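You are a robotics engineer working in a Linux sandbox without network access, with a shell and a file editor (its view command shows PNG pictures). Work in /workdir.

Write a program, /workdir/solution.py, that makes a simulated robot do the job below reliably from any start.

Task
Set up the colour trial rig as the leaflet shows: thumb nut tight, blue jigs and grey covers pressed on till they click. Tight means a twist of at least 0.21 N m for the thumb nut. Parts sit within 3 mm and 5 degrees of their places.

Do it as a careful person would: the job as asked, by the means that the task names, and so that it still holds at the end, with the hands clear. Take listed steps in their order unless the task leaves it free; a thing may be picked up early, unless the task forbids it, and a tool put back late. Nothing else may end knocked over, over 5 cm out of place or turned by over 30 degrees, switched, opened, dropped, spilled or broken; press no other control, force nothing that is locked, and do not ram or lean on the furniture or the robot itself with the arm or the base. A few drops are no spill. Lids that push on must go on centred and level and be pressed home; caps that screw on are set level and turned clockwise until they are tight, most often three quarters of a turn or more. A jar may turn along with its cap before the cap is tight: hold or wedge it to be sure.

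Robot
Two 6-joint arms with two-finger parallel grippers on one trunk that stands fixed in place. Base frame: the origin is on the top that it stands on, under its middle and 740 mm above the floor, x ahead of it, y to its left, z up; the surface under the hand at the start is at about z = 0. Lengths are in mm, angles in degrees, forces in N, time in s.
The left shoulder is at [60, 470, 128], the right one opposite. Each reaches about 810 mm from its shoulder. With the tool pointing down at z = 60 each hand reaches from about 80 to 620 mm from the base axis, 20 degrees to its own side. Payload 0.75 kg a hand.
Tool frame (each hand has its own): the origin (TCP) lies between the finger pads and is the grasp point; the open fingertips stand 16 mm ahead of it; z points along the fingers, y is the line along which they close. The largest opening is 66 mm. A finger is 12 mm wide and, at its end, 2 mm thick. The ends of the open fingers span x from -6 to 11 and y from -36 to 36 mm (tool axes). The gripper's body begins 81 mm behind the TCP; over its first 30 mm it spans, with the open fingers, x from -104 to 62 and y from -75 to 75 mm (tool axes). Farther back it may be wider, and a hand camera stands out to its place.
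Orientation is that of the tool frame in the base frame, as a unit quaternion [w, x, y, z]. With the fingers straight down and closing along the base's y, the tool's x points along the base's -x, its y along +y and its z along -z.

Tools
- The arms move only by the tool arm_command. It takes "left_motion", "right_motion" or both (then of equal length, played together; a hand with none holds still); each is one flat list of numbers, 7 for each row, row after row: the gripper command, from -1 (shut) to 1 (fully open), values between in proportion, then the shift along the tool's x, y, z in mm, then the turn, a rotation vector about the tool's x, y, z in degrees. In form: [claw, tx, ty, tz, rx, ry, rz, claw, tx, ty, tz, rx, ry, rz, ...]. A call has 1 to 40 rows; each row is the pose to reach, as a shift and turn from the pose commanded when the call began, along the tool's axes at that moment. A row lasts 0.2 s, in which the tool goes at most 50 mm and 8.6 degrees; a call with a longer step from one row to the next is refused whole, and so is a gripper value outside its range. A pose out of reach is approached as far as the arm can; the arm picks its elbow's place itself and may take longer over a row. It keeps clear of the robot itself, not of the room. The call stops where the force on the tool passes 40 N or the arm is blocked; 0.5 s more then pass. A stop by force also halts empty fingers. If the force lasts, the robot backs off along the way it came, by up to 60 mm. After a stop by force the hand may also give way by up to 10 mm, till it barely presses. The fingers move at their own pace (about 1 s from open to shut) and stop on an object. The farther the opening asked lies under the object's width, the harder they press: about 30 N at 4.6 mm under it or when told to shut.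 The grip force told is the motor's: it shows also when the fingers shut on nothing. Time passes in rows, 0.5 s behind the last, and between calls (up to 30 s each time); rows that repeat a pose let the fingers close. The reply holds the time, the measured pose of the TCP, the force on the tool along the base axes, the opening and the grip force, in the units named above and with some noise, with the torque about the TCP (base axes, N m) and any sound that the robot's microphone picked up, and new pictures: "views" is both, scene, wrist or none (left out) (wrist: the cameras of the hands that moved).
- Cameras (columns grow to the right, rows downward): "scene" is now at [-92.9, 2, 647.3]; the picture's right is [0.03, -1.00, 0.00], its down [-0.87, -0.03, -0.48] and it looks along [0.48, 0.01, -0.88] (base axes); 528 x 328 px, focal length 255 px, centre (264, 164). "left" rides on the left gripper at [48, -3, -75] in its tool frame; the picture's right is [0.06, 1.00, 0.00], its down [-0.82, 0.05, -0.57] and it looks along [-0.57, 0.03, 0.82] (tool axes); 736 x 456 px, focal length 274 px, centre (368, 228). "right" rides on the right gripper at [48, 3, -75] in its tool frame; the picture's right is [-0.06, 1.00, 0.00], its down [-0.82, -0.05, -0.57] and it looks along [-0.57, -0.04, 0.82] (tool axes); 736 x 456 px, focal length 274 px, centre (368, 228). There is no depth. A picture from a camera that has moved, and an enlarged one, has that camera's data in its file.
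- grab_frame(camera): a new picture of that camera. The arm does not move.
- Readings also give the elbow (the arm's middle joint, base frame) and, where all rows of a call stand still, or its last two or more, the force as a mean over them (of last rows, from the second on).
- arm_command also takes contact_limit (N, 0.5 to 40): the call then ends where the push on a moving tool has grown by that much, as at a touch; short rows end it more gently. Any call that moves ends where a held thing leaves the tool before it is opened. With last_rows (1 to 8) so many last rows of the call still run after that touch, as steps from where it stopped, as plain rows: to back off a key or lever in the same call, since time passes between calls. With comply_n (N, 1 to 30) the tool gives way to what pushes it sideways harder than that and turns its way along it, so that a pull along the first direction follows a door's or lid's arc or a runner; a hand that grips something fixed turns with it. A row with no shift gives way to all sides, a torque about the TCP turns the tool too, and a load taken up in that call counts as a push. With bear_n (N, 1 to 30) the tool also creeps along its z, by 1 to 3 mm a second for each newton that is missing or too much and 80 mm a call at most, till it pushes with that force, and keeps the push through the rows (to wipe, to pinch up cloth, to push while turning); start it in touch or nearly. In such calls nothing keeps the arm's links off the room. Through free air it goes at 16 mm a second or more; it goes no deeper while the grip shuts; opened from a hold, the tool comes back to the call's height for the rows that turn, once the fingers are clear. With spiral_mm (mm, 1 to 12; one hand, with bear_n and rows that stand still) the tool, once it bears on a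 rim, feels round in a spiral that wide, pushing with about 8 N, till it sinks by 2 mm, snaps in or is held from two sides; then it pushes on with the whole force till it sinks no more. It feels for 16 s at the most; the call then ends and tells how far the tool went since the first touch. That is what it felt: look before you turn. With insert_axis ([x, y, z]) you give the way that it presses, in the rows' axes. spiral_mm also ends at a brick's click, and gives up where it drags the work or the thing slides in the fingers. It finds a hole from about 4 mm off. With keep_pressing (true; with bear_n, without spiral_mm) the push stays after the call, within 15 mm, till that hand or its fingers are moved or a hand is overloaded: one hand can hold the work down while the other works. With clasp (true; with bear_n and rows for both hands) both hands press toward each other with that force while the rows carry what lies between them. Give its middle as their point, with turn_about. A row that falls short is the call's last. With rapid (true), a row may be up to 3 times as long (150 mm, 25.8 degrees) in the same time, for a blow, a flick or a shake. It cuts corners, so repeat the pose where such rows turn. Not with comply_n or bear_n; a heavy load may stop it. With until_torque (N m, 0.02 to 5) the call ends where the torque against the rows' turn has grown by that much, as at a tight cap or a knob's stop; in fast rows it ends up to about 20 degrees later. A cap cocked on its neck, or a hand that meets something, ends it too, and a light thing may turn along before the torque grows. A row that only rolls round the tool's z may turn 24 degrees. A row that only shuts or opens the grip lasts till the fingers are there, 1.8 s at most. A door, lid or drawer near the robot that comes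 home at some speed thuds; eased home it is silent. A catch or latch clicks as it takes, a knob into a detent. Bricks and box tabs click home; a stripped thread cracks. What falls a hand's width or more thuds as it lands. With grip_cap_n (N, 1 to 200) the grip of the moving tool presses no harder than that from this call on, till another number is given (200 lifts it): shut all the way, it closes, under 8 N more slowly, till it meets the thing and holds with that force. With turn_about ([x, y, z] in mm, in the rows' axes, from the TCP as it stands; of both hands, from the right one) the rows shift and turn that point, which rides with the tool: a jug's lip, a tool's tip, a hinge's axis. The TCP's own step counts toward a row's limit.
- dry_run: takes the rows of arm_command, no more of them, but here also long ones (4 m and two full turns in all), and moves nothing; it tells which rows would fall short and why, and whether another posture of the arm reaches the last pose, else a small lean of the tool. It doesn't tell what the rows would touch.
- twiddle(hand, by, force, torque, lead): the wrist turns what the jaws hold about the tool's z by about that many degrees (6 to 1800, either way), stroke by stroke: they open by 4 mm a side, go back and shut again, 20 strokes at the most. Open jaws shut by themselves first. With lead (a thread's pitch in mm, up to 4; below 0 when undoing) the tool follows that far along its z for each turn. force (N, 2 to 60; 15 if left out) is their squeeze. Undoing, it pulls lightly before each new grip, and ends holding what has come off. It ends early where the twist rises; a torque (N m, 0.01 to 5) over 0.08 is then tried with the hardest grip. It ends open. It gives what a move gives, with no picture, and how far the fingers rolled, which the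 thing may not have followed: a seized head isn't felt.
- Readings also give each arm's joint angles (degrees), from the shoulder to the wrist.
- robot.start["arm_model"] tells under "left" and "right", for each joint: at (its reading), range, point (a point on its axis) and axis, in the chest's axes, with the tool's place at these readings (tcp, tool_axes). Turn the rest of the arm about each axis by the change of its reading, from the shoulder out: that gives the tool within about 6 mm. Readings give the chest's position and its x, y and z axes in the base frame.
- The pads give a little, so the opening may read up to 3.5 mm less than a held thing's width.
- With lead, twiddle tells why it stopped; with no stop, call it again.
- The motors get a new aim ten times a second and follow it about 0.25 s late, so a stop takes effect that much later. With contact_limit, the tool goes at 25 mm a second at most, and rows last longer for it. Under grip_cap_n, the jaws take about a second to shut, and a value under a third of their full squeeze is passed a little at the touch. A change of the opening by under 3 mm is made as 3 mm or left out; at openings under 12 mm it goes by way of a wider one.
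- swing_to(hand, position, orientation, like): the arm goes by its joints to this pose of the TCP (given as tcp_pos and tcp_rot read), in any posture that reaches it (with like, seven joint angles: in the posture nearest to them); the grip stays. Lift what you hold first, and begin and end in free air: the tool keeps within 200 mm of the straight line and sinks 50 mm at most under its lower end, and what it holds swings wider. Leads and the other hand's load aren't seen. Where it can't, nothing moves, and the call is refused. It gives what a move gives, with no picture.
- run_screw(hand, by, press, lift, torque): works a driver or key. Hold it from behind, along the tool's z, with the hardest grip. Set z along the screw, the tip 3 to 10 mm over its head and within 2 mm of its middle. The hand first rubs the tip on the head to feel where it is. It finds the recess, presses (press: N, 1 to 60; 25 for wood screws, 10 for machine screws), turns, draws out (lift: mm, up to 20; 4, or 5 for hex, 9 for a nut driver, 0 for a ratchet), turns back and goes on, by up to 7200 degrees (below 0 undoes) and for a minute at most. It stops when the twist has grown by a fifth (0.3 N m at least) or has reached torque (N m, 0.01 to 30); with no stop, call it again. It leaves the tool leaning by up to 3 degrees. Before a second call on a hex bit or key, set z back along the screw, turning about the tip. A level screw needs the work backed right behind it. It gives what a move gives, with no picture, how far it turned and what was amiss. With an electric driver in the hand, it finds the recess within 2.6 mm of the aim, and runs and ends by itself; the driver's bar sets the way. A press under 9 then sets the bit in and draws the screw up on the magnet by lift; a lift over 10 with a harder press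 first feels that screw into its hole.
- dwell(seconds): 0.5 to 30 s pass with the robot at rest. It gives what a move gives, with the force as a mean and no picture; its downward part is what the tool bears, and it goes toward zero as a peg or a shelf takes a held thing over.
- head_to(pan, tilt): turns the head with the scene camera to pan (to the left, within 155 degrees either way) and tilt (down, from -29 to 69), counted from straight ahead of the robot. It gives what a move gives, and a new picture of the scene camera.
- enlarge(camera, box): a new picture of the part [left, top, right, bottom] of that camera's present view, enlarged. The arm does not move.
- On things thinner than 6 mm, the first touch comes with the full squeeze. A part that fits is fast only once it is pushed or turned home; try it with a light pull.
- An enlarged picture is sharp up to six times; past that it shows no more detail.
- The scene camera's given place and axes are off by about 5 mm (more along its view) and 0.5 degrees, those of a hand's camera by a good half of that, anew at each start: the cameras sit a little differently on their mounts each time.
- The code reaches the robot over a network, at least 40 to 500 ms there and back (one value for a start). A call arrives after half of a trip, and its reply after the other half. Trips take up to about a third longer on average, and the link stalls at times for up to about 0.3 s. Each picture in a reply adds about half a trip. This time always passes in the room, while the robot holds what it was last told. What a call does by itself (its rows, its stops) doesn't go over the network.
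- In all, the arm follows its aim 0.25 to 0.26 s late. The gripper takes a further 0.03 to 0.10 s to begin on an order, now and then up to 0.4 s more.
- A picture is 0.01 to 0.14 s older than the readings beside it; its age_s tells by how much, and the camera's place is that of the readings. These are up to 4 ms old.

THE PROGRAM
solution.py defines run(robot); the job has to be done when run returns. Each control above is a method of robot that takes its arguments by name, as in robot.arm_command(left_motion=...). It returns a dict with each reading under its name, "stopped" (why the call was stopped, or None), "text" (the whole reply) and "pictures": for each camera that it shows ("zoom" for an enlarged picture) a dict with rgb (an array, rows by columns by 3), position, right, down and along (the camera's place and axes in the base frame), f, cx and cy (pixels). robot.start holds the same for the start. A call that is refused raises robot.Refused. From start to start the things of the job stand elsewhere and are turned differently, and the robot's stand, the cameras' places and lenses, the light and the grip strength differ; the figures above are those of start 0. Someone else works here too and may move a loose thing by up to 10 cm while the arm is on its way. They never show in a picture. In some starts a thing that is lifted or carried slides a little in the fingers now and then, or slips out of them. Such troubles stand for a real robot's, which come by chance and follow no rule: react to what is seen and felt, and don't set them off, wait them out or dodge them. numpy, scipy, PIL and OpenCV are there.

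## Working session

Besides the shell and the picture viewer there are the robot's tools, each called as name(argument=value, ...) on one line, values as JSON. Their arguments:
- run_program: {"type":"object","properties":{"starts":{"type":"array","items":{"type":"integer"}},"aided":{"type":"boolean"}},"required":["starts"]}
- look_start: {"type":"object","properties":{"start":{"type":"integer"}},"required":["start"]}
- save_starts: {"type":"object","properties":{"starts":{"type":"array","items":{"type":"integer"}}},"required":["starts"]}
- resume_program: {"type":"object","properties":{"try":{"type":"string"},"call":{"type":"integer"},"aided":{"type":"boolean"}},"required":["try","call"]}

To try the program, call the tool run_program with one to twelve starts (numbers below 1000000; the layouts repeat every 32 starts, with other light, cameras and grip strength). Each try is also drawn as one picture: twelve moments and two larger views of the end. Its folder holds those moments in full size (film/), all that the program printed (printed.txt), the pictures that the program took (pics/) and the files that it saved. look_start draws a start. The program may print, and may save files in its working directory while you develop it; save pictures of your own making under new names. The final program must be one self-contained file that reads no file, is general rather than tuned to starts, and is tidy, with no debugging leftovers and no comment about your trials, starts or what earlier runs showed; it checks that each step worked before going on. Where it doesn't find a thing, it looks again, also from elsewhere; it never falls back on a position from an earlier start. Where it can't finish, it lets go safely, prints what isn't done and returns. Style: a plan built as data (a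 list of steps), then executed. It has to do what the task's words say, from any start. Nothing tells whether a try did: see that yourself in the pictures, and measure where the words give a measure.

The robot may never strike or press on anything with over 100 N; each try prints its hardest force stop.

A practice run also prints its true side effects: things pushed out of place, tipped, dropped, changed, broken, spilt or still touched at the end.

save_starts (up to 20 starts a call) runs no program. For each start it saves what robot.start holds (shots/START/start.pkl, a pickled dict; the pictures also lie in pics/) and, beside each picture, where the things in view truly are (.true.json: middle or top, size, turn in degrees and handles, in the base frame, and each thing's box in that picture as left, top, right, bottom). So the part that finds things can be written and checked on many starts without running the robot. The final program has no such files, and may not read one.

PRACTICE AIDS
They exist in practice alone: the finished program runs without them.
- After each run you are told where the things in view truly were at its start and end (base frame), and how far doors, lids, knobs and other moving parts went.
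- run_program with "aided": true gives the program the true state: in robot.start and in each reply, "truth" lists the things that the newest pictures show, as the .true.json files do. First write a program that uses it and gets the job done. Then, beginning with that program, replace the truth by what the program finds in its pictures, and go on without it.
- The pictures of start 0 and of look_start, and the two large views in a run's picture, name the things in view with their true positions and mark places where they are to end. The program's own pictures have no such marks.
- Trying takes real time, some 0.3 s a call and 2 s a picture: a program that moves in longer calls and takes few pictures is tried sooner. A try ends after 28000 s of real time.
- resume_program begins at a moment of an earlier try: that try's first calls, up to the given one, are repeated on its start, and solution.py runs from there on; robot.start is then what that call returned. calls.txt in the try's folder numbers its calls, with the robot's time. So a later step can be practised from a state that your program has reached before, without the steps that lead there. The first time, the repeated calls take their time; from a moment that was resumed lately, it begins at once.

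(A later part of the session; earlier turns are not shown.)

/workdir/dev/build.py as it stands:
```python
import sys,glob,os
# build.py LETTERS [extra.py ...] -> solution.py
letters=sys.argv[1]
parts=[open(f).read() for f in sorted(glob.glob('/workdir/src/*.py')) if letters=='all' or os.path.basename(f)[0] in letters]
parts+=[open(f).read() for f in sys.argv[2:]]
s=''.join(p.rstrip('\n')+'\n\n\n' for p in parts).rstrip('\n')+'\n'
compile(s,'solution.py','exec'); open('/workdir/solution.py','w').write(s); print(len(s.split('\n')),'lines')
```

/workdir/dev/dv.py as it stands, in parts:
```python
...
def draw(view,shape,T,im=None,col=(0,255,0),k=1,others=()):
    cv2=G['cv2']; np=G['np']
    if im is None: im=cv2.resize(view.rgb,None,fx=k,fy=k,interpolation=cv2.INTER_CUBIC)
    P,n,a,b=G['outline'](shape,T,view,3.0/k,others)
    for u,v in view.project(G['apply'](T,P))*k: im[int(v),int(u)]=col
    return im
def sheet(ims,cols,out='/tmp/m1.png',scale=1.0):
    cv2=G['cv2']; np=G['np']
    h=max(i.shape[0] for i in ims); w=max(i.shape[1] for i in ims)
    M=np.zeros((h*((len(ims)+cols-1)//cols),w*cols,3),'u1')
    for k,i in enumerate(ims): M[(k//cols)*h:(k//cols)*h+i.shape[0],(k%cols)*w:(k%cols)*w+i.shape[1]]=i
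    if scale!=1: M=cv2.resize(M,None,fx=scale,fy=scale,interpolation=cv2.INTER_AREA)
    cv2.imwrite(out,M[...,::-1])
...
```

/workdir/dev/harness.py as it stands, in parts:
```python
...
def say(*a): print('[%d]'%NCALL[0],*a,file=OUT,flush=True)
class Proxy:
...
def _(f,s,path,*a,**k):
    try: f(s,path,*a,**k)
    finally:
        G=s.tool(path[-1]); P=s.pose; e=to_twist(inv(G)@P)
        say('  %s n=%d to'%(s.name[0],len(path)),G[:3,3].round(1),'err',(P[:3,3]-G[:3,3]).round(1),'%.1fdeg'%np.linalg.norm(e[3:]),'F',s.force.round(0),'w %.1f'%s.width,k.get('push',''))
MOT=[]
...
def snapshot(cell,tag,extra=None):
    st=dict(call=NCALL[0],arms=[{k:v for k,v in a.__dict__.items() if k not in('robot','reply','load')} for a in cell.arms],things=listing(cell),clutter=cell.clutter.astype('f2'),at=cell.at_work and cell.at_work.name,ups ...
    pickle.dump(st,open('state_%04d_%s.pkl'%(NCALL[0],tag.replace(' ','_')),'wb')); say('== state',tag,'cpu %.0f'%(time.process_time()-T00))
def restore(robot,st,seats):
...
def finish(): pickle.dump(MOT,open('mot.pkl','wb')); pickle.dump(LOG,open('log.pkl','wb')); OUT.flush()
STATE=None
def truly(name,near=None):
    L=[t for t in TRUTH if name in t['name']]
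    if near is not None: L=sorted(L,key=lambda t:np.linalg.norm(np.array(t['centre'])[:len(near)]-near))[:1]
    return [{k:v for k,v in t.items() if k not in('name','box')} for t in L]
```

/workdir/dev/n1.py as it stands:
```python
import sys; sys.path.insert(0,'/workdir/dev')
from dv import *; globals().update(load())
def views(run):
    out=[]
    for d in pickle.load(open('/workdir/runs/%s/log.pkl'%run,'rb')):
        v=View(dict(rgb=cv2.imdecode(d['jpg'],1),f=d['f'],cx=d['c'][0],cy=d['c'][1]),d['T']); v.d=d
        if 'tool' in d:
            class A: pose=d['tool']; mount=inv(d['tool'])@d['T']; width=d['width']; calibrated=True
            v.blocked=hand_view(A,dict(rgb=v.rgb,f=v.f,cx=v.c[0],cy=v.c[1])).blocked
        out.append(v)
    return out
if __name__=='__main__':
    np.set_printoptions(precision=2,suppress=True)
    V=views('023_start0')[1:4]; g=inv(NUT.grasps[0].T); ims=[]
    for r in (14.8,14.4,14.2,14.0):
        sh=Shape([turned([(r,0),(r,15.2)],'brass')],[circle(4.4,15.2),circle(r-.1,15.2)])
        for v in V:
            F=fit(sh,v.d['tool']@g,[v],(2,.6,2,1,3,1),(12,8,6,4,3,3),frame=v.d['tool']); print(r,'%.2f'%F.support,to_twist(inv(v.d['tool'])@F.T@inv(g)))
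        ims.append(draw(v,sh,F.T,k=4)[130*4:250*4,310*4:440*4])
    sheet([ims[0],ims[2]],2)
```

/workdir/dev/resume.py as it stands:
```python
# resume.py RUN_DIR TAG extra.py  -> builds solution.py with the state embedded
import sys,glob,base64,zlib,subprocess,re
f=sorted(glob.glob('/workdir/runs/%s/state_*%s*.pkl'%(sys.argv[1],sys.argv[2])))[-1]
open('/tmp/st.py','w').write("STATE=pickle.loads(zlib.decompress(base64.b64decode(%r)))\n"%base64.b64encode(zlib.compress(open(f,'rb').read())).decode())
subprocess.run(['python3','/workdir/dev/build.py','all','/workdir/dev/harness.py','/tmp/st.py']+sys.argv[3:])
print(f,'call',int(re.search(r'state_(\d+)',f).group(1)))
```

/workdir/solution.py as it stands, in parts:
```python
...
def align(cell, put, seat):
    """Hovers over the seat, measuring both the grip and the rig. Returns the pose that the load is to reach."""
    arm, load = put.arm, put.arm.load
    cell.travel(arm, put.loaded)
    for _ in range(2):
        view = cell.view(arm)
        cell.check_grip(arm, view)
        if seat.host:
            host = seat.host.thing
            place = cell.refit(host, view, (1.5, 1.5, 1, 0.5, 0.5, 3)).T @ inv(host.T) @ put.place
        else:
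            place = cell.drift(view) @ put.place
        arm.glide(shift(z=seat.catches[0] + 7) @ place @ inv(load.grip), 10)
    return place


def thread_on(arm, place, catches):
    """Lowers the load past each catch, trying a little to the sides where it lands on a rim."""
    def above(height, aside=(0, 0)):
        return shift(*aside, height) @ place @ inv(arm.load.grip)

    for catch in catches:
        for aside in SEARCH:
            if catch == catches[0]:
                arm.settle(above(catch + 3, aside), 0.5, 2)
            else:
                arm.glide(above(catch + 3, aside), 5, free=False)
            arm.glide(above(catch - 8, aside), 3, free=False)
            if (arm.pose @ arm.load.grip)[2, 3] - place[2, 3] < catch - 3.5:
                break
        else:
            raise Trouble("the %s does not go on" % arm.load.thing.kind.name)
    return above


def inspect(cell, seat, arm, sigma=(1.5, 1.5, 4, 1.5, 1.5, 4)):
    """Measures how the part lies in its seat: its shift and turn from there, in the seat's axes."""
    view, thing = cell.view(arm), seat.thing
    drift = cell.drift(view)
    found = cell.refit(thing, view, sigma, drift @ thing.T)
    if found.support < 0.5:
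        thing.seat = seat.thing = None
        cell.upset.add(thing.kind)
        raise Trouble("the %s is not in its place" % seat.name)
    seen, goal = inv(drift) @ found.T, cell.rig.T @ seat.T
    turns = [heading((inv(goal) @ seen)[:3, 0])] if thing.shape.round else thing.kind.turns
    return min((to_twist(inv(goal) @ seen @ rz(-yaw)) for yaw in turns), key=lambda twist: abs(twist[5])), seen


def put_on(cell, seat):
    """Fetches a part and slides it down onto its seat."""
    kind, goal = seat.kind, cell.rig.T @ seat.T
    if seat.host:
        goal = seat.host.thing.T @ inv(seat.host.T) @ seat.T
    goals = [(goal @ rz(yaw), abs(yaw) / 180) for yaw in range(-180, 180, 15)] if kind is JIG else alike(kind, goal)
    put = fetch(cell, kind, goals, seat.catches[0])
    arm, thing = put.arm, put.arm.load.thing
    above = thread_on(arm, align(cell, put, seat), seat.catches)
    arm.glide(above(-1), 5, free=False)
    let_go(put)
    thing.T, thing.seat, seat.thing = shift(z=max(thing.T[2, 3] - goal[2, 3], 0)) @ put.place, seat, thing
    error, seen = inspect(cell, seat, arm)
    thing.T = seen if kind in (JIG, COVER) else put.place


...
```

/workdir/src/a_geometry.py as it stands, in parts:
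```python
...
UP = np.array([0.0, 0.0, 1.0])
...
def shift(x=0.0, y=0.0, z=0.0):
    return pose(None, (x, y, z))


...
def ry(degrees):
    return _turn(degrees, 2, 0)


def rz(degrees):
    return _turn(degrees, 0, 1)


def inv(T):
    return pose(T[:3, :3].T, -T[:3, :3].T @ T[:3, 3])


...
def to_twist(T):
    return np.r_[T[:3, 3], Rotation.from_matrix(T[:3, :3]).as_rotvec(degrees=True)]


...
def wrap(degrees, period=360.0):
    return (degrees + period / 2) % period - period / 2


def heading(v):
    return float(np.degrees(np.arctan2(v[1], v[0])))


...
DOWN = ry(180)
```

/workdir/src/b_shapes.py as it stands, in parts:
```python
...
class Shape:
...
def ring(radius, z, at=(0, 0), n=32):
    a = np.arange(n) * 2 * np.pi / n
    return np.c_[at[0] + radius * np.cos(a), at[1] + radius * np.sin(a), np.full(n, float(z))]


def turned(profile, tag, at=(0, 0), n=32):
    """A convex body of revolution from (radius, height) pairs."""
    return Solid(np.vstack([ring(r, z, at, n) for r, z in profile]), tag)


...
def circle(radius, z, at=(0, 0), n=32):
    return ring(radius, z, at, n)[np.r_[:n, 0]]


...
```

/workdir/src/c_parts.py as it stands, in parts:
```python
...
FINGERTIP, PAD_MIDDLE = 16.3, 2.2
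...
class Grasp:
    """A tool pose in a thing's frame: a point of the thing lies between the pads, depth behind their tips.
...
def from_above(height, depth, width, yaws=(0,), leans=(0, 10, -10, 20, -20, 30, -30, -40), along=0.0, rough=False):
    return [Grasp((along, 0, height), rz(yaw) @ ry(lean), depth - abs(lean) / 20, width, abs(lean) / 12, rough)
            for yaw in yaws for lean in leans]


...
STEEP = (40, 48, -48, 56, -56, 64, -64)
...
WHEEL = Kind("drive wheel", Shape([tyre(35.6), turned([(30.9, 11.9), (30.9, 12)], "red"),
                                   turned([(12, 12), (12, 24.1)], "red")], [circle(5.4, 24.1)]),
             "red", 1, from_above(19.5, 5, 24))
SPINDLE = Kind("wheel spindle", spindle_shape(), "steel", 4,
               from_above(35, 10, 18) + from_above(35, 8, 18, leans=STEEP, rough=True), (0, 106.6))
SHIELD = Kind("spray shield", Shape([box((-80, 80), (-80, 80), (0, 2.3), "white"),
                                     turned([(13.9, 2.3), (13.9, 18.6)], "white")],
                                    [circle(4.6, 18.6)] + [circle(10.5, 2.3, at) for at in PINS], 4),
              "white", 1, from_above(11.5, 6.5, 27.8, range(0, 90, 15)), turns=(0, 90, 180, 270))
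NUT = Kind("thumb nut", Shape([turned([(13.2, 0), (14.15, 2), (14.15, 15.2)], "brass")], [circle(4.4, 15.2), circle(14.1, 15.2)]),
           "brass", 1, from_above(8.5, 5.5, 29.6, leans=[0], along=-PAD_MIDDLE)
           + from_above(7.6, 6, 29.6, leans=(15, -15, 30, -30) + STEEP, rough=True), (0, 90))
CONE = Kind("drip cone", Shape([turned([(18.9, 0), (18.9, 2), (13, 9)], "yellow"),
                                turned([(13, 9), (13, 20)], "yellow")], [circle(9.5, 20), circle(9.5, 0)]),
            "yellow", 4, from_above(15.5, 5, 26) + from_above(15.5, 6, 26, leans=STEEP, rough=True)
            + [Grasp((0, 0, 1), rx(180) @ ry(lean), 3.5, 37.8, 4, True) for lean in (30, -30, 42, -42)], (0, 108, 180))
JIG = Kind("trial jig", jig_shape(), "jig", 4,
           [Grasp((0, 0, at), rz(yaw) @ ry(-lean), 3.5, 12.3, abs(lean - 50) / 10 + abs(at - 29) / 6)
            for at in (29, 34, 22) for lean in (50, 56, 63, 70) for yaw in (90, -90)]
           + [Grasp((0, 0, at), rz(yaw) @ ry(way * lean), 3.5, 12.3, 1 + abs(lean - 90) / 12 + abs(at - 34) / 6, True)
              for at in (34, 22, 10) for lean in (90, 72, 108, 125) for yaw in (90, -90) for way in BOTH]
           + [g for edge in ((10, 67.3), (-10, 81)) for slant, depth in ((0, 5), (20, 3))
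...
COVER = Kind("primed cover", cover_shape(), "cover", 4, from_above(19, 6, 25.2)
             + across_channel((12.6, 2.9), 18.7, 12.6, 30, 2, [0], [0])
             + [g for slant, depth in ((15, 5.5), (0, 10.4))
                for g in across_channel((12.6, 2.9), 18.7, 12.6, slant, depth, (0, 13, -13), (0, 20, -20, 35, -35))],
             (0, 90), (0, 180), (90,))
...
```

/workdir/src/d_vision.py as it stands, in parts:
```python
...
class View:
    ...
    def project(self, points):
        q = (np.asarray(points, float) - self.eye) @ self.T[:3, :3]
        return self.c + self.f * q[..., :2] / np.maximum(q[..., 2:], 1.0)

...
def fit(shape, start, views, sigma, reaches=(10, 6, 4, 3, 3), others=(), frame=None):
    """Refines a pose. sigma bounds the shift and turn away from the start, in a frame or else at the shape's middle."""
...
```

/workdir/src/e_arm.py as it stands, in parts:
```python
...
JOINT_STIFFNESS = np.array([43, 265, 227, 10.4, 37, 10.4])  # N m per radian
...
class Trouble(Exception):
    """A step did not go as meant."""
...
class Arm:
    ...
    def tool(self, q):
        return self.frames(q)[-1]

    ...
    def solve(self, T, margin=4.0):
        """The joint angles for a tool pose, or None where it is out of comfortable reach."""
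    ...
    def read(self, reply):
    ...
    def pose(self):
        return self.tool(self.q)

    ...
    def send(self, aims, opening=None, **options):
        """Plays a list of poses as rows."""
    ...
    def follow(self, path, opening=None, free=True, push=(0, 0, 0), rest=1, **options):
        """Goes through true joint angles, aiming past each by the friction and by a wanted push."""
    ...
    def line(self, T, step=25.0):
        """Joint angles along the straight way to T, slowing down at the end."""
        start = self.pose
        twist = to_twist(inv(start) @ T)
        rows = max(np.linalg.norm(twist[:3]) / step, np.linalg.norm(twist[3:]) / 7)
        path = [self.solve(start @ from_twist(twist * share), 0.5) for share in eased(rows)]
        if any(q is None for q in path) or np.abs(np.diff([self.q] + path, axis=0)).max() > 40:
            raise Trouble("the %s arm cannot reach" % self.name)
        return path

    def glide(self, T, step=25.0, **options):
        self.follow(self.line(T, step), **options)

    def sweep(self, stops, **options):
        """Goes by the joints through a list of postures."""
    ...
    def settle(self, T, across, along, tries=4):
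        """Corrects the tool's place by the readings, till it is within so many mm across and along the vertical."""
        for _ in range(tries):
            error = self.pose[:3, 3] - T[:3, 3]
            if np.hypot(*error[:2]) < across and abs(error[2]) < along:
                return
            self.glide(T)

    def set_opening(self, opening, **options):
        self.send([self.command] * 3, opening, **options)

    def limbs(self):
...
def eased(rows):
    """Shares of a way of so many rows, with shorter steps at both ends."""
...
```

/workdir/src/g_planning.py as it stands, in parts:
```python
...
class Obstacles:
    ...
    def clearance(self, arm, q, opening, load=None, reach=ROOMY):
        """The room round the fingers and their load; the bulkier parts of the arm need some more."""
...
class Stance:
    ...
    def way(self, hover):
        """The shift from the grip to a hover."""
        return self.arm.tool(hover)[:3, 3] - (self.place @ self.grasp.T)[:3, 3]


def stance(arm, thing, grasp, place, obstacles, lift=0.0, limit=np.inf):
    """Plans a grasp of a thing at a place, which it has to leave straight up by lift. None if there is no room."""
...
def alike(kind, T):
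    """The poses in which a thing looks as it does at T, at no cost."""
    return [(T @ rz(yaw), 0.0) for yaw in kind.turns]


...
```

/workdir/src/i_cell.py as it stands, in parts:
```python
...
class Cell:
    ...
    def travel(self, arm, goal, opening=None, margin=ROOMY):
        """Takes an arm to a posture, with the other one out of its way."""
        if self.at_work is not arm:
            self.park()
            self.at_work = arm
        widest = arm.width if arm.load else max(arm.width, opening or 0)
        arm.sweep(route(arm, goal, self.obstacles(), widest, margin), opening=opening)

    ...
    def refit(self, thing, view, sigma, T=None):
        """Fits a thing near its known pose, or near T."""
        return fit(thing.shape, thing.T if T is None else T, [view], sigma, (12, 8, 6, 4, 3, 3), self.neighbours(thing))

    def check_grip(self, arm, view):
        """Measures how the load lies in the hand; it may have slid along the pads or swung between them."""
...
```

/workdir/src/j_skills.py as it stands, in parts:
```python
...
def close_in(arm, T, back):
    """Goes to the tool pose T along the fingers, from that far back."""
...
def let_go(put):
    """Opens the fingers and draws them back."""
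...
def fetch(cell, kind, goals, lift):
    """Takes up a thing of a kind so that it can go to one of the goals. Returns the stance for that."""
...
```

```bash
cd /workdir && python3 - <<'E'
s=open('/workdir/src/c_parts.py').read()
s=s.replace('''"brass", 1, from_above(8.5, 5.5, 29.6, leans=[0], along=-PAD_MIDDLE)
           + from_above(7.6, 6, 29.6, leans=(15, -15, 30, -30) + STEEP, rough=True), (0, 90))''',
'''"brass", 1, from_above(8.5, 5.5, 29.6) + from_above(7.6, 6, 29.6, leans=STEEP, rough=True), (0, 90))''')
open('/workdir/src/c_parts.py','w').write(s)
s=open('/workdir/src/e_arm.py').read()
s=s.replace('''    def set_opening(self, opening, **options):
        self.send([self.command] * 3, opening, **options)
''','''    def set_opening(self, opening, most=200):
        self.send([self.command] * 3, opening, grip_cap_n=most)
''')
open('/workdir/src/e_arm.py','w').write(s)
E
cat > src/k_assembly.py <<'E'
# --------------------------------------------------------------------------
# Putting the rig together
# --------------------------------------------------------------------------

SEARCH = [(0, 0), (0, 0)] + [tuple(ring(radius, 0, n=6)[k, :2]) for radius in (1.3, 2.5) for k in (0, 3, 1, 4, 2, 5)]
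LEANS = (0, 10, -10, 20, -20, 30, -30)
TURNING = {JIG: [g for along in (19, -19) for g in from_above(88, 4, 20, (0, 180), LEANS, along)],
           COVER: from_above(19, 5, 25.2, (0, 180), LEANS)}
PRESSING = {kind: [Grasp((0, 0, axis), rz(yaw) @ ry(lean), -radius, 24, abs(lean) / 6)
                   for yaw in (90, -90) for lean in LEANS]
            for kind, axis, radius in ((JIG, 90, 10), (COVER, 18.7, 12.6))}
PITCH, STROKE, TWIST = 1.25, 165, 0.32


class Seat:
    """A place on the rig. On its way down the part may land on a rim at the heights catches, and stops at rest."""

    def __init__(self, name, kind, T, catches, rest=0.0, host=None):
        self.name, self.kind, self.T, self.catches, self.rest, self.host = name, kind, T, catches, rest, host
        self.thing, self.done = None, set()


def align(cell, put, seat):
    """Hovers over the seat, measuring both the grip and the rig. Returns the pose that the load is to reach."""
    arm, load = put.arm, put.arm.load
    cell.travel(arm, put.loaded)
    for _ in range(2):
        view = cell.view(arm)
        cell.check_grip(arm, view)
        if seat.host:
            host = seat.host.thing
            place = cell.refit(host, view, (1.5, 1.5, 1, 0.5, 0.5, 3)).T @ inv(host.T) @ put.place
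        else:
            place = cell.drift(view) @ put.place
        arm.glide(shift(z=seat.catches[0] + 7) @ place @ inv(load.grip), 10)
    return place


def thread_on(arm, place, catches):
    """Lowers the load past each catch, trying a little to the sides where it lands on a rim."""
    def above(height, aside=(0, 0)):
        return shift(*aside, height) @ place @ inv(arm.load.grip)

    for catch in catches:
        for aside in SEARCH:
            if catch == catches[0]:
                arm.settle(above(catch + 3, aside), 0.5, 2)
            else:
                arm.glide(above(catch + 3, aside), 5, free=False)
            arm.glide(above(catch - 8, aside), 3, free=False)
            if (arm.pose @ arm.load.grip)[2, 3] - place[2, 3] < catch - 3.5:
                break
        else:
            raise Trouble("the %s does not go on" % arm.load.thing.kind.name)
    return above


def inspect(cell, seat, arm, sigma=(1.5, 1.5, 4, 1.5, 1.5, 4)):
    """Measures how the part lies. Returns its shift and turn from the seat, and its pose as this hand sees it."""
    view, thing = cell.view(arm), seat.thing
    drift = cell.drift(view)
    found = cell.refit(thing, view, sigma, drift @ thing.T)
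    if found.support < 0.5:
        thing.seat = seat.thing = None
        seat.done.clear()
        cell.upset.add(thing.kind)
        raise Trouble("the %s is not in its place" % seat.name)
    thing.T, goal = inv(drift) @ found.T, cell.rig.T @ seat.T
    turns = [heading((inv(goal) @ thing.T)[:3, 0])] if thing.shape.round else thing.kind.turns
    return min((to_twist(inv(goal) @ thing.T @ rz(-yaw)) for yaw in turns), key=lambda twist: abs(twist[5])), found.T


def put_on(cell, seat):
    """Fetches a part and slides it down onto its seat."""
    kind, goal = seat.kind, cell.rig.T @ seat.T
    if seat.host:
        goal = seat.host.thing.T @ inv(seat.host.T) @ seat.T
    goals = [(goal @ rz(yaw), abs(yaw) / 180) for yaw in range(-180, 180, 15)] if kind is JIG else alike(kind, goal)
    put = fetch(cell, kind, goals, seat.catches[0])
    arm, thing = put.arm, put.arm.load.thing
    above = thread_on(arm, align(cell, put, seat), seat.catches)
    arm.glide(above(seat.rest - 1), 5, free=False)
    let_go(put)
    thing.T, thing.seat, seat.thing = shift(z=max(thing.T[2, 3] - goal[2, 3], 0)) @ put.place, seat, thing
    inspect(cell, seat, arm)


def upright(arm, point, roll):
    """The posture with the tool straight down at a point, and the wrist rolled clockwise by so much."""
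    q = arm.solve(shift(*point) @ rz(heading(point - arm.shoulder)) @ DOWN, 1)
    if q is None:
        raise Trouble("the %s arm cannot reach" % arm.name)
    return np.r_[q[:5], roll * arm.side]


def tighten(cell, seat):
    """Runs the nut down in strokes with a light grip, then twists it tight with a firm one."""
    axis = (cell.rig.T @ seat.T)[:3, 3] + (FINGERTIP + 2) * UP
    arm = min(cell.arms, key=lambda a: np.linalg.norm(axis - a.shoulder))
    cell.travel(arm, upright(arm, axis + 65 * UP, -STROKE), 42)
    error, seen = inspect(cell, seat, arm)
    axis[:2], height = seen[:2, 3], float(np.clip(error[2], 0, seat.rest + 2))
    close_in(arm, arm.tool(upright(arm, axis + height * UP, -STROKE)), 65 - height)
    for _ in range(12):
        arm.set_opening(0, most=12)
        height = max(height - PITCH * STROKE / 180, 0)
        try:
            arm.sweep([upright(arm, axis + height * UP, STROKE)], free=False, until_torque=0.12)
        except Stopped:
            break
        finally:
            arm.set_opening(42)
            arm.sweep([upright(arm, axis + height * UP, -STROKE)])
    arm.set_opening(0)
    twist = 0.0
    for _ in range(16):
        roll = arm.q[5] * arm.side + np.degrees((TWIST + 0.05) / JOINT_STIFFNESS[5])
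        arm.follow([upright(arm, axis + height * UP, roll)], free=False, rest=3)
        twist = -arm.moment @ arm.pose[:3, 2]
        if twist >= TWIST:
            break
    arm.set_opening(42)
    arm.glide(shift(z=60) @ arm.pose, 12)
    seat.thing.T = shift(z=height) @ cell.rig.T @ seat.T
    error, _ = inspect(cell, seat, arm)
    if twist < TWIST or error[2] > 2:
        raise Trouble("the thumb nut is not tight")


def strokes(cell, thing, turns):
    """Ways to turn a seated part by one of some angles, or as far as an arm can: (cost, stance, postures, end stance)."""
    obstacles = cell.obstacles(thing)
    for arm, grasp in itertools.product(cell.arms, TURNING[thing.kind]):
        first = stance(arm, thing, grasp, thing.T, obstacles, None)
        for turn in turns if first else ():
            angles, path = np.linspace(0, turn, int(abs(turn) / 6) + 2), []
            for angle in angles:
                q = arm.solve(thing.T @ rz(angle) @ grasp.T, 6)
                if q is None or (path and np.abs(q - path[-1]).max() > 25) or obstacles.clearance(arm, q, first.opening, reach=3) < 3:
                    break
                path.append(q)
            for k in range(len(path) - 1, 0, -1):
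                last = stance(arm, thing, grasp, thing.T @ rz(angles[k]), obstacles, None)
                if last:
                    yield abs(turn - angles[k]) / 6 + grasp.cost + max(first.cost, last.cost), first, path, last
                    break


def turn_round(cell, seat):
    """Turns a jig on its spindle till its head points as in the leaflet."""
    thing, goal = seat.thing, cell.rig.T @ seat.T
    for _ in range(8):
        off = wrap(heading((inv(thing.T) @ goal)[:3, 0]), 360 / len(thing.kind.turns))
        if abs(off) < 2:
            return
        turns = [off] + [off - 360 * np.sign(off)] * (abs(off) > 120)
        best = min(strokes(cell, thing, turns), key=lambda option: option[0], default=None)
        if best is None:
            break
        _, first, path, last = best
        arm, grasp, turn = first.arm, first.grasp, wrap(heading((inv(first.place) @ last.place)[:3, 0]))
        turn += 360 * np.round((np.sign(path[1][5] - path[0][5]) * -arm.side * abs(turn) - turn) / 360)
        cell.travel(arm, first.empty, first.opening)
        _, seen = inspect(cell, seat, arm)
        seen = shift(*seen[:3, 3]) @ rz(heading(seen[:3, 0]))
        close_in(arm, seen @ grasp.T, np.linalg.norm(first.way(first.empty)))
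        arm.set_opening(0, most=15)
        turn += wrap(heading(first.place[:3, 0]) - heading(seen[:3, 0]))
        path = [arm.solve(seen @ rz(turn * share) @ grasp.T, 0.5) for share in eased(abs(turn) / 6)]
        arm.follow(path, free=False)
        thing.T = thing.T @ rz(turn)
        let_go(last)
        inspect(cell, seat, arm)
    raise Trouble("the %s is turned wrongly" % seat.name)


def press_home(cell, seat):
    """Presses on a part with the spread fingertips, harder and harder till it clicks."""
    thing, obstacles = seat.thing, cell.obstacles(seat.thing)
    stances = [stance(arm, thing, grasp, thing.T, obstacles, None) for arm in cell.arms for grasp in PRESSING[thing.kind]]
    pad = min(filter(None, stances), key=lambda s: s.cost + s.grasp.cost, default=None)
    if pad is None:
        raise Trouble("no way to press the %s" % seat.name)
    arm = pad.arm
    cell.travel(arm, pad.empty, pad.opening)
    _, seen = inspect(cell, seat, arm)
    T = shift(*seen[:3, 3]) @ rz(heading(seen[:3, 0])) @ pad.grasp.T
    close_in(arm, T @ shift(z=-3), np.linalg.norm(pad.way(pad.empty)) - 3)
    for force in range(4, 40, 4):
        arm.follow(arm.line(shift(z=-1) @ T, 3), free=False, push=(0, 0, -force), rest=2)
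        if "click" in arm.reply["text"]:
            break
    arm.glide(T @ shift(z=-3), 3, free=False)
    arm.glide(shift(*pad.way(pad.empty)) @ T, 12)
    inspect(cell, seat, arm)
E
cat > dev/x_seats.py <<'E'
CORNERS=[("far left",42.43,42.43),("near left",-42.43,42.43),("far right",42.43,-42.43),("near right",-42.43,-42.43)]
def seats():
    S=[Seat("drive wheel",WHEEL,shift(z=30),(62,25))]+[Seat(n+" spindle",SPINDLE,shift(x,y,30),(22,)) for n,x,y in CORNERS]
    S+=[Seat("spray shield",SHIELD,shift(z=55),(56,37,26)),Seat("thumb nut",NUT,shift(z=74),(18,),10.5)]
    S+=[Seat(n+" cone",CONE,shift(x,y,57.3),(54,23)) for n,x,y in CORNERS]
    J=[Seat(n+" jig",JIG,shift(x,y,81)@rz(-90),(30,),3) for n,x,y in CORNERS]
    return S+J+[Seat(n+" cover",COVER,shift(x,y,152)@rz(-90),(29,),3,j) for (n,x,y),j in zip(CORNERS,J)]
E
cat > dev/x_t3.py <<'E'
def run(robot):
    robot=Proxy(robot); S=seats()
    try:
        cell=restore(robot,STATE,S)
        for s in S[6:12]:
            put_on(cell,s); say(truly(s.kind.name,s.thing.middle))
            if s.kind is NUT: tighten(cell,s); say(truly('nut'))
            snapshot(cell,s.name)
    except Exception as e: traceback.print_exc(file=sys.stdout)
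    finish()
E
cat >> dev/harness.py <<'E'
E
sed -i "s/'F',s.force.round(0),'w %.1f'/'F',s.force.round(0),'Mz %.2f'%s.moment[2],'w %.1f'/" dev/harness.py
python3 dev/resume.py 021_start0 shield dev/x_seats.py dev/x_t3.py
```

```text
2108 lines
/workdir/runs/021_start0/state_0176_spray_shield.pkl call 176
```

resume_program(try="021_start0", call=176, aided=true)

```text
start 0: the program ran to its end; ended at 647 s after 95 calls; force stops 0; side effects: none; picture: runs/024_start0/film.png
truly, at the start (base frame, mm): drive wheel middle [228.0, 205.0, 12.0], turned -20.0 degrees; spray shield middle [435.0, 223.0, 10.0], turned -2.0 degrees; wheel spindle middle [300.0, 390.0, 41.0], turned 118.0 degrees; drip cone middle [469.0, -65.0, 10.0], turned -49.0 degrees; wheel spindle middle [138.0, 262.0, 41.0], turned -170.0 degrees; drip cone middle [160.0, -61.0, 10.0], turned 20.0 degrees; wheel spindle middle [109.0, 98.0, 41.0], turned -74.0 degrees; drip cone middle [350.0, -211.0, 10.0], turned 166.0 degrees; wheel spindle middle [614.0, 316.0, 41.0], turned 70.0 degrees; drip cone middle [183.0, 88.0, 10.0], turned -50.0 degrees; thumb nut middle [212.0, 21.0, 8.0], turned 163.0 degrees; trial jig middle [504.0, 87.0, 8.0], turned -43.0 degrees; primed cover middle [259.0, -108.0, 12.0], turned -170.0 degrees; trial jig middle [513.0, -449.0, 8.0], turned 133.0 degrees; primed cover middle [308.0, -461.0, 12.0], turned 0.0 degrees; trial jig middle [109.0, -179.0, 8.0], turned 68.0 degrees
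truly, at the end (base frame, mm): spray shield middle [338.0, 20.0, 65.0], turned 0.0 degrees; wheel spindle middle [380.0, 63.0, 71.0], turned 89.0 degrees; drip cone middle [469.0, -65.0, 10.0], turned -49.0 degrees; wheel spindle middle [296.0, -23.0, 71.0], turned -155.0 degrees; drip cone middle [160.0, -61.0, 10.0], turned 20.0 degrees; wheel spindle middle [296.0, 62.0, 71.0], turned -59.0 degrees; drip cone middle [350.0, -211.0, 10.0], turned 166.0 degrees; wheel spindle middle [381.0, -22.0, 71.0], turned 24.0 degrees; drip cone middle [183.0, 88.0, 10.0], turned -50.0 degrees; thumb nut middle [338.0, 20.0, 82.0], turned -46.0 degrees; trial jig middle [504.0, 87.0, 8.0], turned -43.0 degrees; primed cover middle [259.0, -108.0, 12.0], turned -170.0 degrees; trial jig middle [513.0, -449.0, 8.0], turned 133.0 degrees; primed cover middle [308.0, -461.0, 12.0], turned 0.0 degrees; trial jig middle [109.0, -179.0, 8.0], turned 68.0 degrees; primed cover middle [164.0, -255.0, 12.0], turned -175.0 degrees
Traceback (most recent call last):
  File "solution.py", line 2104, in run
    if s.kind is NUT: tighten(cell,s); say(truly('nut'))
                      ~~~~~~~^^^^^^^^
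  File "solution.py", line 1914, in tighten
    raise Trouble("the thumb nut is not tight")
<run_path>.Trouble: the thumb nut is not tight
```

```bash
cd /workdir && sed -n '14,200p' runs/024_start0/trace.txt | grep -v -E "drift|open 42|n=4[0-9]" | cut -c1-200 | head -70
```

```text
[188]  grip 0.84 n=110 change [-0.2  0.   0.5  0.  -1.1 -0. ]
[189]   l n=3 to [339.   16.6 118. ] err [-0.  -0.5 -0.1] 0.2deg F [-6. 10. -3.] Mz -0.03 w 29.0 
[190]   l n=3 to [339.   16.6 114. ] err [-0.  -0.5  3.2] 0.5deg F [  9. -13.   1.] Mz 0.00 w 29.0 
[191]   l n=1 to [339.   16.6 114. ] err [-1.   0.2  0.3] 0.2deg F [-2.  2.  1.] Mz 0.00 w 29.0 
[192]   l n=1 to [339.   16.6 114. ] err [ 0.3  0.6 -1.8] 0.3deg F [-8. 11. -4.] Mz 0.05 w 29.0 
[193]   l n=1 to [339.   16.6 114. ] err [ 0.7 -0.1  3.1] 0.5deg F [ 6. -7. -1.] Mz 0.01 w 29.0 
[194]   l n=7 to [339.   16.6 103. ] err [-0.   0.1 -2.7] 0.2deg F [-2.  3.  2.] Mz -0.01 w 29.0 
[195]   l n=3 to [339.   16.6 102.5] err [-0.2  0.3  0.6] 0.2deg F [-4.  7. -4.] Mz 0.00 w 29.0 
[196]   open 43.6 -> 44.0  0N moved [ 0.3 -0.5  1.9]
[197]   l n=8 to [339.3  16.3 165.1] err [-0.  -0.4 -1.2] 0.1deg F [-5.  8. -3.] Mz 0.02 w 44.0 
[198]  refit thumb nut 0.81 n=106 (336.4 20.2 84.6 | tilt 0.9 yaw -60.5) moved [-1.3  1.2  1.5]
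[198] INSPECT thumb nut [-1.2  1.2 11.2 -0.5 -0.5  0. ]
[198] [{'centre': [338.0, 20.0, 89.0], 'size': [30.0, 29.0, 15.0], 'yaw': 103.0, 'tilt': 0, 'foot_top_z': [81.0, 96.0]}]
[199]   l n=25 to [337.6  19.1 156.8] err [ 0.5 -0.1  2. ] 0.5deg F [  9. -12.   3.] Mz 0.00 w 41.0 
[200]  refit thumb nut 0.85 n=107 (337.9 18.2 83.6 | tilt 0.3 yaw -60.4) moved [ 1.4 -2.1 -1.1]
[200] INSPECT thumb nut [-0.1 -0.6  9.9 -0.2 -0.2  0. ]
[201]   l n=3 to [337.9  18.2 144.8] err [-0.4  0.5 -1.9] 0.3deg F [ 3. -2.  2.] Mz -0.03 w 41.0 
[202]   l n=5 to [337.9  18.2 115.6] err [-0.4  0.5 -1.9] 0.3deg F [ 2. -3.  3.] Mz -0.03 w 41.0 
[203]   l n=5 to [337.9  18.2 101.6] err [ 0.3 -0.8  1.6] 0.2deg F [ 1. -2.  2.] Mz -0.01 w 41.0 
[204]   l n=1 to [337.9  18.2 101.6] err [-0.5  0.3  1.4] 0.4deg F [  8. -11.   0.] Mz 0.03 w 41.0 
[205]   l n=1 to [337.9  18.2 101.6] err [ 0.3 -0.4  0.1] 0.4deg F [-4.  6. -0.] Mz 0.01 w 41.0 
[206]   open 0.0 -> 28.2  12N moved [-0.3 -0.6 -0.1]
[212]   open 0.0 -> 28.5  11N moved [-0.6  0.5  0.1]
[218]   open 0.0 -> 28.5  11N moved [-0.5 -0.1  0.1]
[224]   open 0.0 -> 28.2  11N moved [-0.  -0.4 -0.5]
[230]   open 0.0 -> 28.5  11N moved [-0.4 -0.2 -0.1]
[236]   open 0.0 -> 28.5  11N moved [-0.3 -0.3  0.1]
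[242]   open 0.0 -> 28.5  10N moved [-0.7 -0.1  0.2]
[248]   open 0.0 -> 28.5  11N moved [ 0.1 -0.7  0.1]
[249]    !! arm_command stopped in row 8 (left hand): the torque grew by the amount asked; the commanded pose is now the measured one {'stopped in row 8 (left hand)': 'the torque grew by the amount as
[251]   l n=8 to [337.9  18.2  92.5] err [ 1.4 -1.3  2.5] 1.0deg F [ 1. -1.  0.] Mz 0.01 w 42.2 
[252]   open 0.0 -> 28.0  30N moved [-1.4 -0.6 -0.2]
[253]   l n=1 to [337.9  18.2  92.5] err [ 0.1 -1.9  2.2] 1.1deg F [  6. -10.   4.] Mz 0.16 w 28.0 
[254]   l n=1 to [337.9  18.2  92.5] err [-0.  -1.6  2.3] 1.0deg F [-2.  2.  0.] Mz 0.10 w 28.0 
[255]   l n=1 to [337.9  18.2  92.5] err [-0.1 -1.3  2.2] 0.7deg F [-3.  3.  0.] Mz 0.07 w 28.0 
[256]   l n=1 to [337.9  18.2  92.5] err [-0.  -1.3  2.4] 1.0deg F [ 1. -2.  0.] Mz 0.14 w 27.8 
[257]   l n=1 to [337.9  18.2  92.5] err [-0.  -1.2  2.4] 1.3deg F [ 1. -2. -0.] Mz 0.19 w 27.8 
[258]   l n=1 to [337.9  18.2  92.5] err [-0.2 -1.   2.4] 1.5deg F [-1.  2. -0.] Mz 0.15 w 27.8 
[259]   l n=1 to [337.9  18.2  92.5] err [-0.2 -1.   2.2] 1.8deg F [ 2. -4.  4.] Mz 0.16 w 27.8 
[260]   l n=1 to [337.9  18.2  92.5] err [-0.1 -0.9  2.2] 1.2deg F [-1.  1.  0.] Mz 0.19 w 27.8 
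[261]   l n=1 to [337.9  18.2  92.5] err [-0.1 -0.9  2.2] 1.8deg F [ 4. -7.  4.] Mz 0.23 w 27.8 
[262]   l n=1 to [337.9  18.2  92.5] err [-0.1 -0.9  2.3] 1.7deg F [ 4. -7.  5.] Mz 0.23 w 27.8 
[263]   l n=1 to [337.9  18.2  92.5] err [-0.1 -0.9  2.4] 1.5deg F [-6.  8. -4.] Mz 0.25 w 27.8 
[264]   l n=1 to [337.9  18.2  92.5] err [-0.1 -0.9  2.3] 1.9deg F [ 4. -6.  3.] Mz 0.19 w 27.8 
[265]   l n=1 to [337.9  18.2  92.5] err [-0.1 -0.8  2.3] 1.8deg F [ 4. -8.  3.] Mz 0.18 w 27.8 
[266]   l n=1 to [337.9  18.2  92.5] err [-0.2 -0.8  2.3] 1.8deg F [ 2. -3.  3.] Mz 0.19 w 27.8 
[267]   l n=1 to [337.9  18.2  92.5] err [-0.1 -0.8  2.3] 2.0deg F [ 5. -8.  7.] Mz 0.20 w 27.8 
[268]   l n=1 to [337.9  18.2  92.5] err [-0.3 -0.9  2.4] 1.7deg F [ 1. -3.  1.] Mz 0.26 w 27.8 
[270]   l n=8 to [338.1  17.7 154.7] err [0.1 0.2 7.7] 0.8deg F [-7. 11. -3.] Mz -0.03 w 41.8 
[271]  refit thumb nut 0.82 n=99 (337.8 18.2 76.2 | tilt 0.1 yaw -0.4) moved [ 0.1 -0.9  2.1]
[271] INSPECT thumb nut [ 0.  -0.7  2.5  0.2  0.1 -0. ]
```

```bash
cd /workdir && python3 - <<'E'
import sys; sys.path.insert(0,'/workdir/dev')
from n1 import *
np.set_printoptions(precision=2,suppress=True)
V=views('024_start0'); print([v.d['call'] for v in V]); g=inv(NUT.grasps[0].T); ims=[]
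for prof,cur in (([(13.2,0),(14.15,2),(14.15,15.2)],[circle(14.1,15.2)]),([(13.4,0),(14.7,1.5),(14.7,13.5),(14.2,15.2)],[circle(14.2,15.2)]),([(13.4,0),(14.9,1.5),(14.9,13),(14.3,15.2)],[]),([(13,0),(14.5,2),(14.5,15.2)],[circle(14.4,15.2)])):
    sh=Shape([turned(prof,'brass')],[circle(4.4,15.2)]+cur); print(prof)
    for v in V[1:4]:
        F=fit(sh,v.d['tool']@g,[v],(2,.6,2,1,3,1),(12,8,6,4,3,3),frame=v.d['tool']); print('  hand %.2f'%F.support,to_twist(inv(v.d['tool'])@F.T@inv(g)))
    for v,z in zip(V[4:],(81.4,81.4,74)):
        F=fit(sh,shift(337.8,18.8,z),[v],(1,1,4,.5,.5,4),(12,8,6,4,3,3)); print('  seat %.2f'%F.support,F.T[:3,3]-(337.8,18.8,z))
    c=v.project(F.T[:3,3]).astype(int); ims.append(draw(v,sh,F.T,k=5)[(c[1]-35)*5:(c[1]+45)*5,(c[0]-40)*5:(c[0]+40)*5])
sheet(ims[:2],2)
E
```

```text
[178, 183, 186, 188, 198, 200, 271]
[(13.2, 0), (14.15, 2), (14.15, 15.2)]
  hand 0.87 [ 0.85  0.04  0.   -0.04 -1.65 -0.  ]
  hand 0.86 [ 0.89  0.01  0.14  0.12 -2.01  0.  ]
  hand 0.84 [ 0.91 -0.01  0.11  0.1  -1.96  0.  ]
  seat 0.83 [-0.86  0.81  1.13]
  seat 0.84 [ 0.02 -0.46  1.97]
  seat 0.83 [-0.04 -0.53  2.03]
[(13.4, 0), (14.7, 1.5), (14.7, 13.5), (14.2, 15.2)]
  hand 0.82 [ 0.49  0.06  0.66  0.08 -1.91 -0.  ]
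  hand 0.85 [ 0.36  0.08  1.28  0.05 -3.3  -0.  ]
  hand 0.78 [ 0.83 -0.    0.12  0.27 -1.18  0.  ]
  seat 0.74 [-0.39  0.22 -1.06]
  seat 0.86 [-0.11 -0.26  1.19]
  seat 0.82 [-0.14 -0.21  0.94]
[(13.4, 0), (14.9, 1.5), (14.9, 13), (14.3, 15.2)]
  hand 0.72 [-0.14  0.11  1.63  0.07 -1.84  0.  ]
  hand 0.78 [-0.15  0.14  2.06  0.02 -3.12 -0.  ]
  hand 0.67 [ 0.38  0.02  0.97  0.11 -1.57 -0.  ]
  seat 0.78 [-0.16 -0.1  -2.37]
  seat 0.74 [-0.34  0.22 -0.26]
  seat 0.76 [-0.27  0.17 -0.37]
[(13, 0), (14.5, 2), (14.5, 15.2)]
  hand 0.86 [ 0.1   0.12  1.26 -0.03 -0.97 -0.  ]
  hand 0.87 [ 0.11  0.12  1.53  0.15 -1.7   0.  ]
  hand 0.85 [ 0.25  0.09  1.24  0.25 -1.19  0.  ]
  seat 0.83 [-0.85  0.78 -0.11]
  seat 0.85 [-0.22  0.   -0.04]
  seat 0.82 [-0.17 -0.05 -0.09]
```

View /tmp/m1.png

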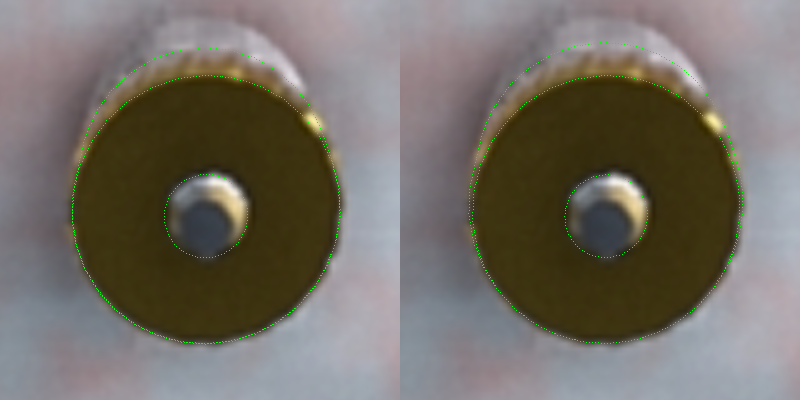

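```bash
cd /workdir && python3 - <<'E'
s=open('/workdir/src/c_parts.py').read()
s=s.replace('''turned([(13.2, 0), (14.15, 2), (14.15, 15.2)], "brass")], [circle(4.4, 15.2), circle(14.1, 15.2)]),''',
'''turned([(13, 0), (14.4, 2), (14.4, 15.2)], "brass")], [circle(4.4, 15.2), circle(14.35, 15.2)]),''')
open('/workdir/src/c_parts.py','w').write(s)
s=open('/workdir/src/k_assembly.py').read()
a=s.index('    arm.set_opening(0)\n    twist = 0.0'); b=s.index('    arm.set_opening(42)\n    arm.glide(shift(z=60)')
s=s[:a]+'''    arm.set_opening(0)
    for roll in np.arange(2 - STROKE, 0, 2):
        arm.follow([upright(arm, axis + height * UP, roll)], free=False)
        twist = -arm.moment @ arm.pose[:3, 2]
        if twist >= TWIST:
            break
'''+s[b:]
s=s.replace("PITCH, STROKE, TWIST = 1.25, 165, 0.32","PITCH, STROKE, TWIST = 1.25, 165, 0.34")
s=s.replace("(FINGERTIP + 2) * UP","(FINGERTIP + 1.5) * UP")
open('/workdir/src/k_assembly.py','w').write(s)
E
sed -i 's/(18,),10.5/(18,),7.5/' dev/x_seats.py
python3 dev/resume.py 021_start0 shield dev/x_seats.py dev/x_t3.py
```

```text
2106 lines
/workdir/runs/021_start0/state_0176_spray_shield.pkl call 176
```

resume_program(try="021_start0", call=176, aided=true)

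```text
start 0: the program ran to its end; ended at 804 s after 187 calls; force stops 0; side effects: none; picture: runs/025_start0/film.png
truly, at the start (base frame, mm): drive wheel middle [228.0, 205.0, 12.0], turned -20.0 degrees; spray shield middle [435.0, 223.0, 10.0], turned -2.0 degrees; wheel spindle middle [300.0, 390.0, 41.0], turned 118.0 degrees; drip cone middle [469.0, -65.0, 10.0], turned -49.0 degrees; wheel spindle middle [138.0, 262.0, 41.0], turned -170.0 degrees; drip cone middle [160.0, -61.0, 10.0], turned 20.0 degrees; wheel spindle middle [109.0, 98.0, 41.0], turned -74.0 degrees; drip cone middle [350.0, -211.0, 10.0], turned 166.0 degrees; wheel spindle middle [614.0, 316.0, 41.0], turned 70.0 degrees; drip cone middle [183.0, 88.0, 10.0], turned -50.0 degrees; thumb nut middle [212.0, 21.0, 8.0], turned 163.0 degrees; trial jig middle [504.0, 87.0, 8.0], turned -43.0 degrees; primed cover middle [259.0, -108.0, 12.0], turned -170.0 degrees; trial jig middle [513.0, -449.0, 8.0], turned 133.0 degrees; primed cover middle [308.0, -461.0, 12.0], turned 0.0 degrees; trial jig middle [109.0, -179.0, 8.0], turned 68.0 degrees
truly, at the end (base frame, mm): spray shield middle [338.0, 20.0, 65.0], turned 0.0 degrees; wheel spindle middle [381.0, 62.0, 71.0], turned 89.0 degrees; drip cone middle [297.0, -22.0, 68.0], turned -9.0 degrees; wheel spindle middle [296.0, -23.0, 71.0], turned -155.0 degrees; drip cone middle [295.0, 62.0, 68.0], turned 35.0 degrees; wheel spindle middle [296.0, 62.0, 71.0], turned -59.0 degrees; drip cone middle [381.0, -23.0, 68.0], turned 180.0 degrees; wheel spindle middle [381.0, -23.0, 71.0], turned 24.0 degrees; drip cone middle [381.0, 61.0, 68.0], turned -20.0 degrees; thumb nut middle [338.0, 20.0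, 82.0], turned 106.0 degrees; trial jig middle [504.0, 87.0, 8.0], turned -43.0 degrees; primed cover middle [259.0, -108.0, 12.0], turned -170.0 degrees; trial jig middle [381.0, 62.0, 131.0], turned -180.0 degrees; primed cover middle [308.0, -461.0, 12.0], turned 0.0 degrees; trial jig middle [109.0, -179.0, 8.0], turned 68.0 degrees; primed cover middle [164.0, -255.0, 12.0], turned -175.0 degrees
```

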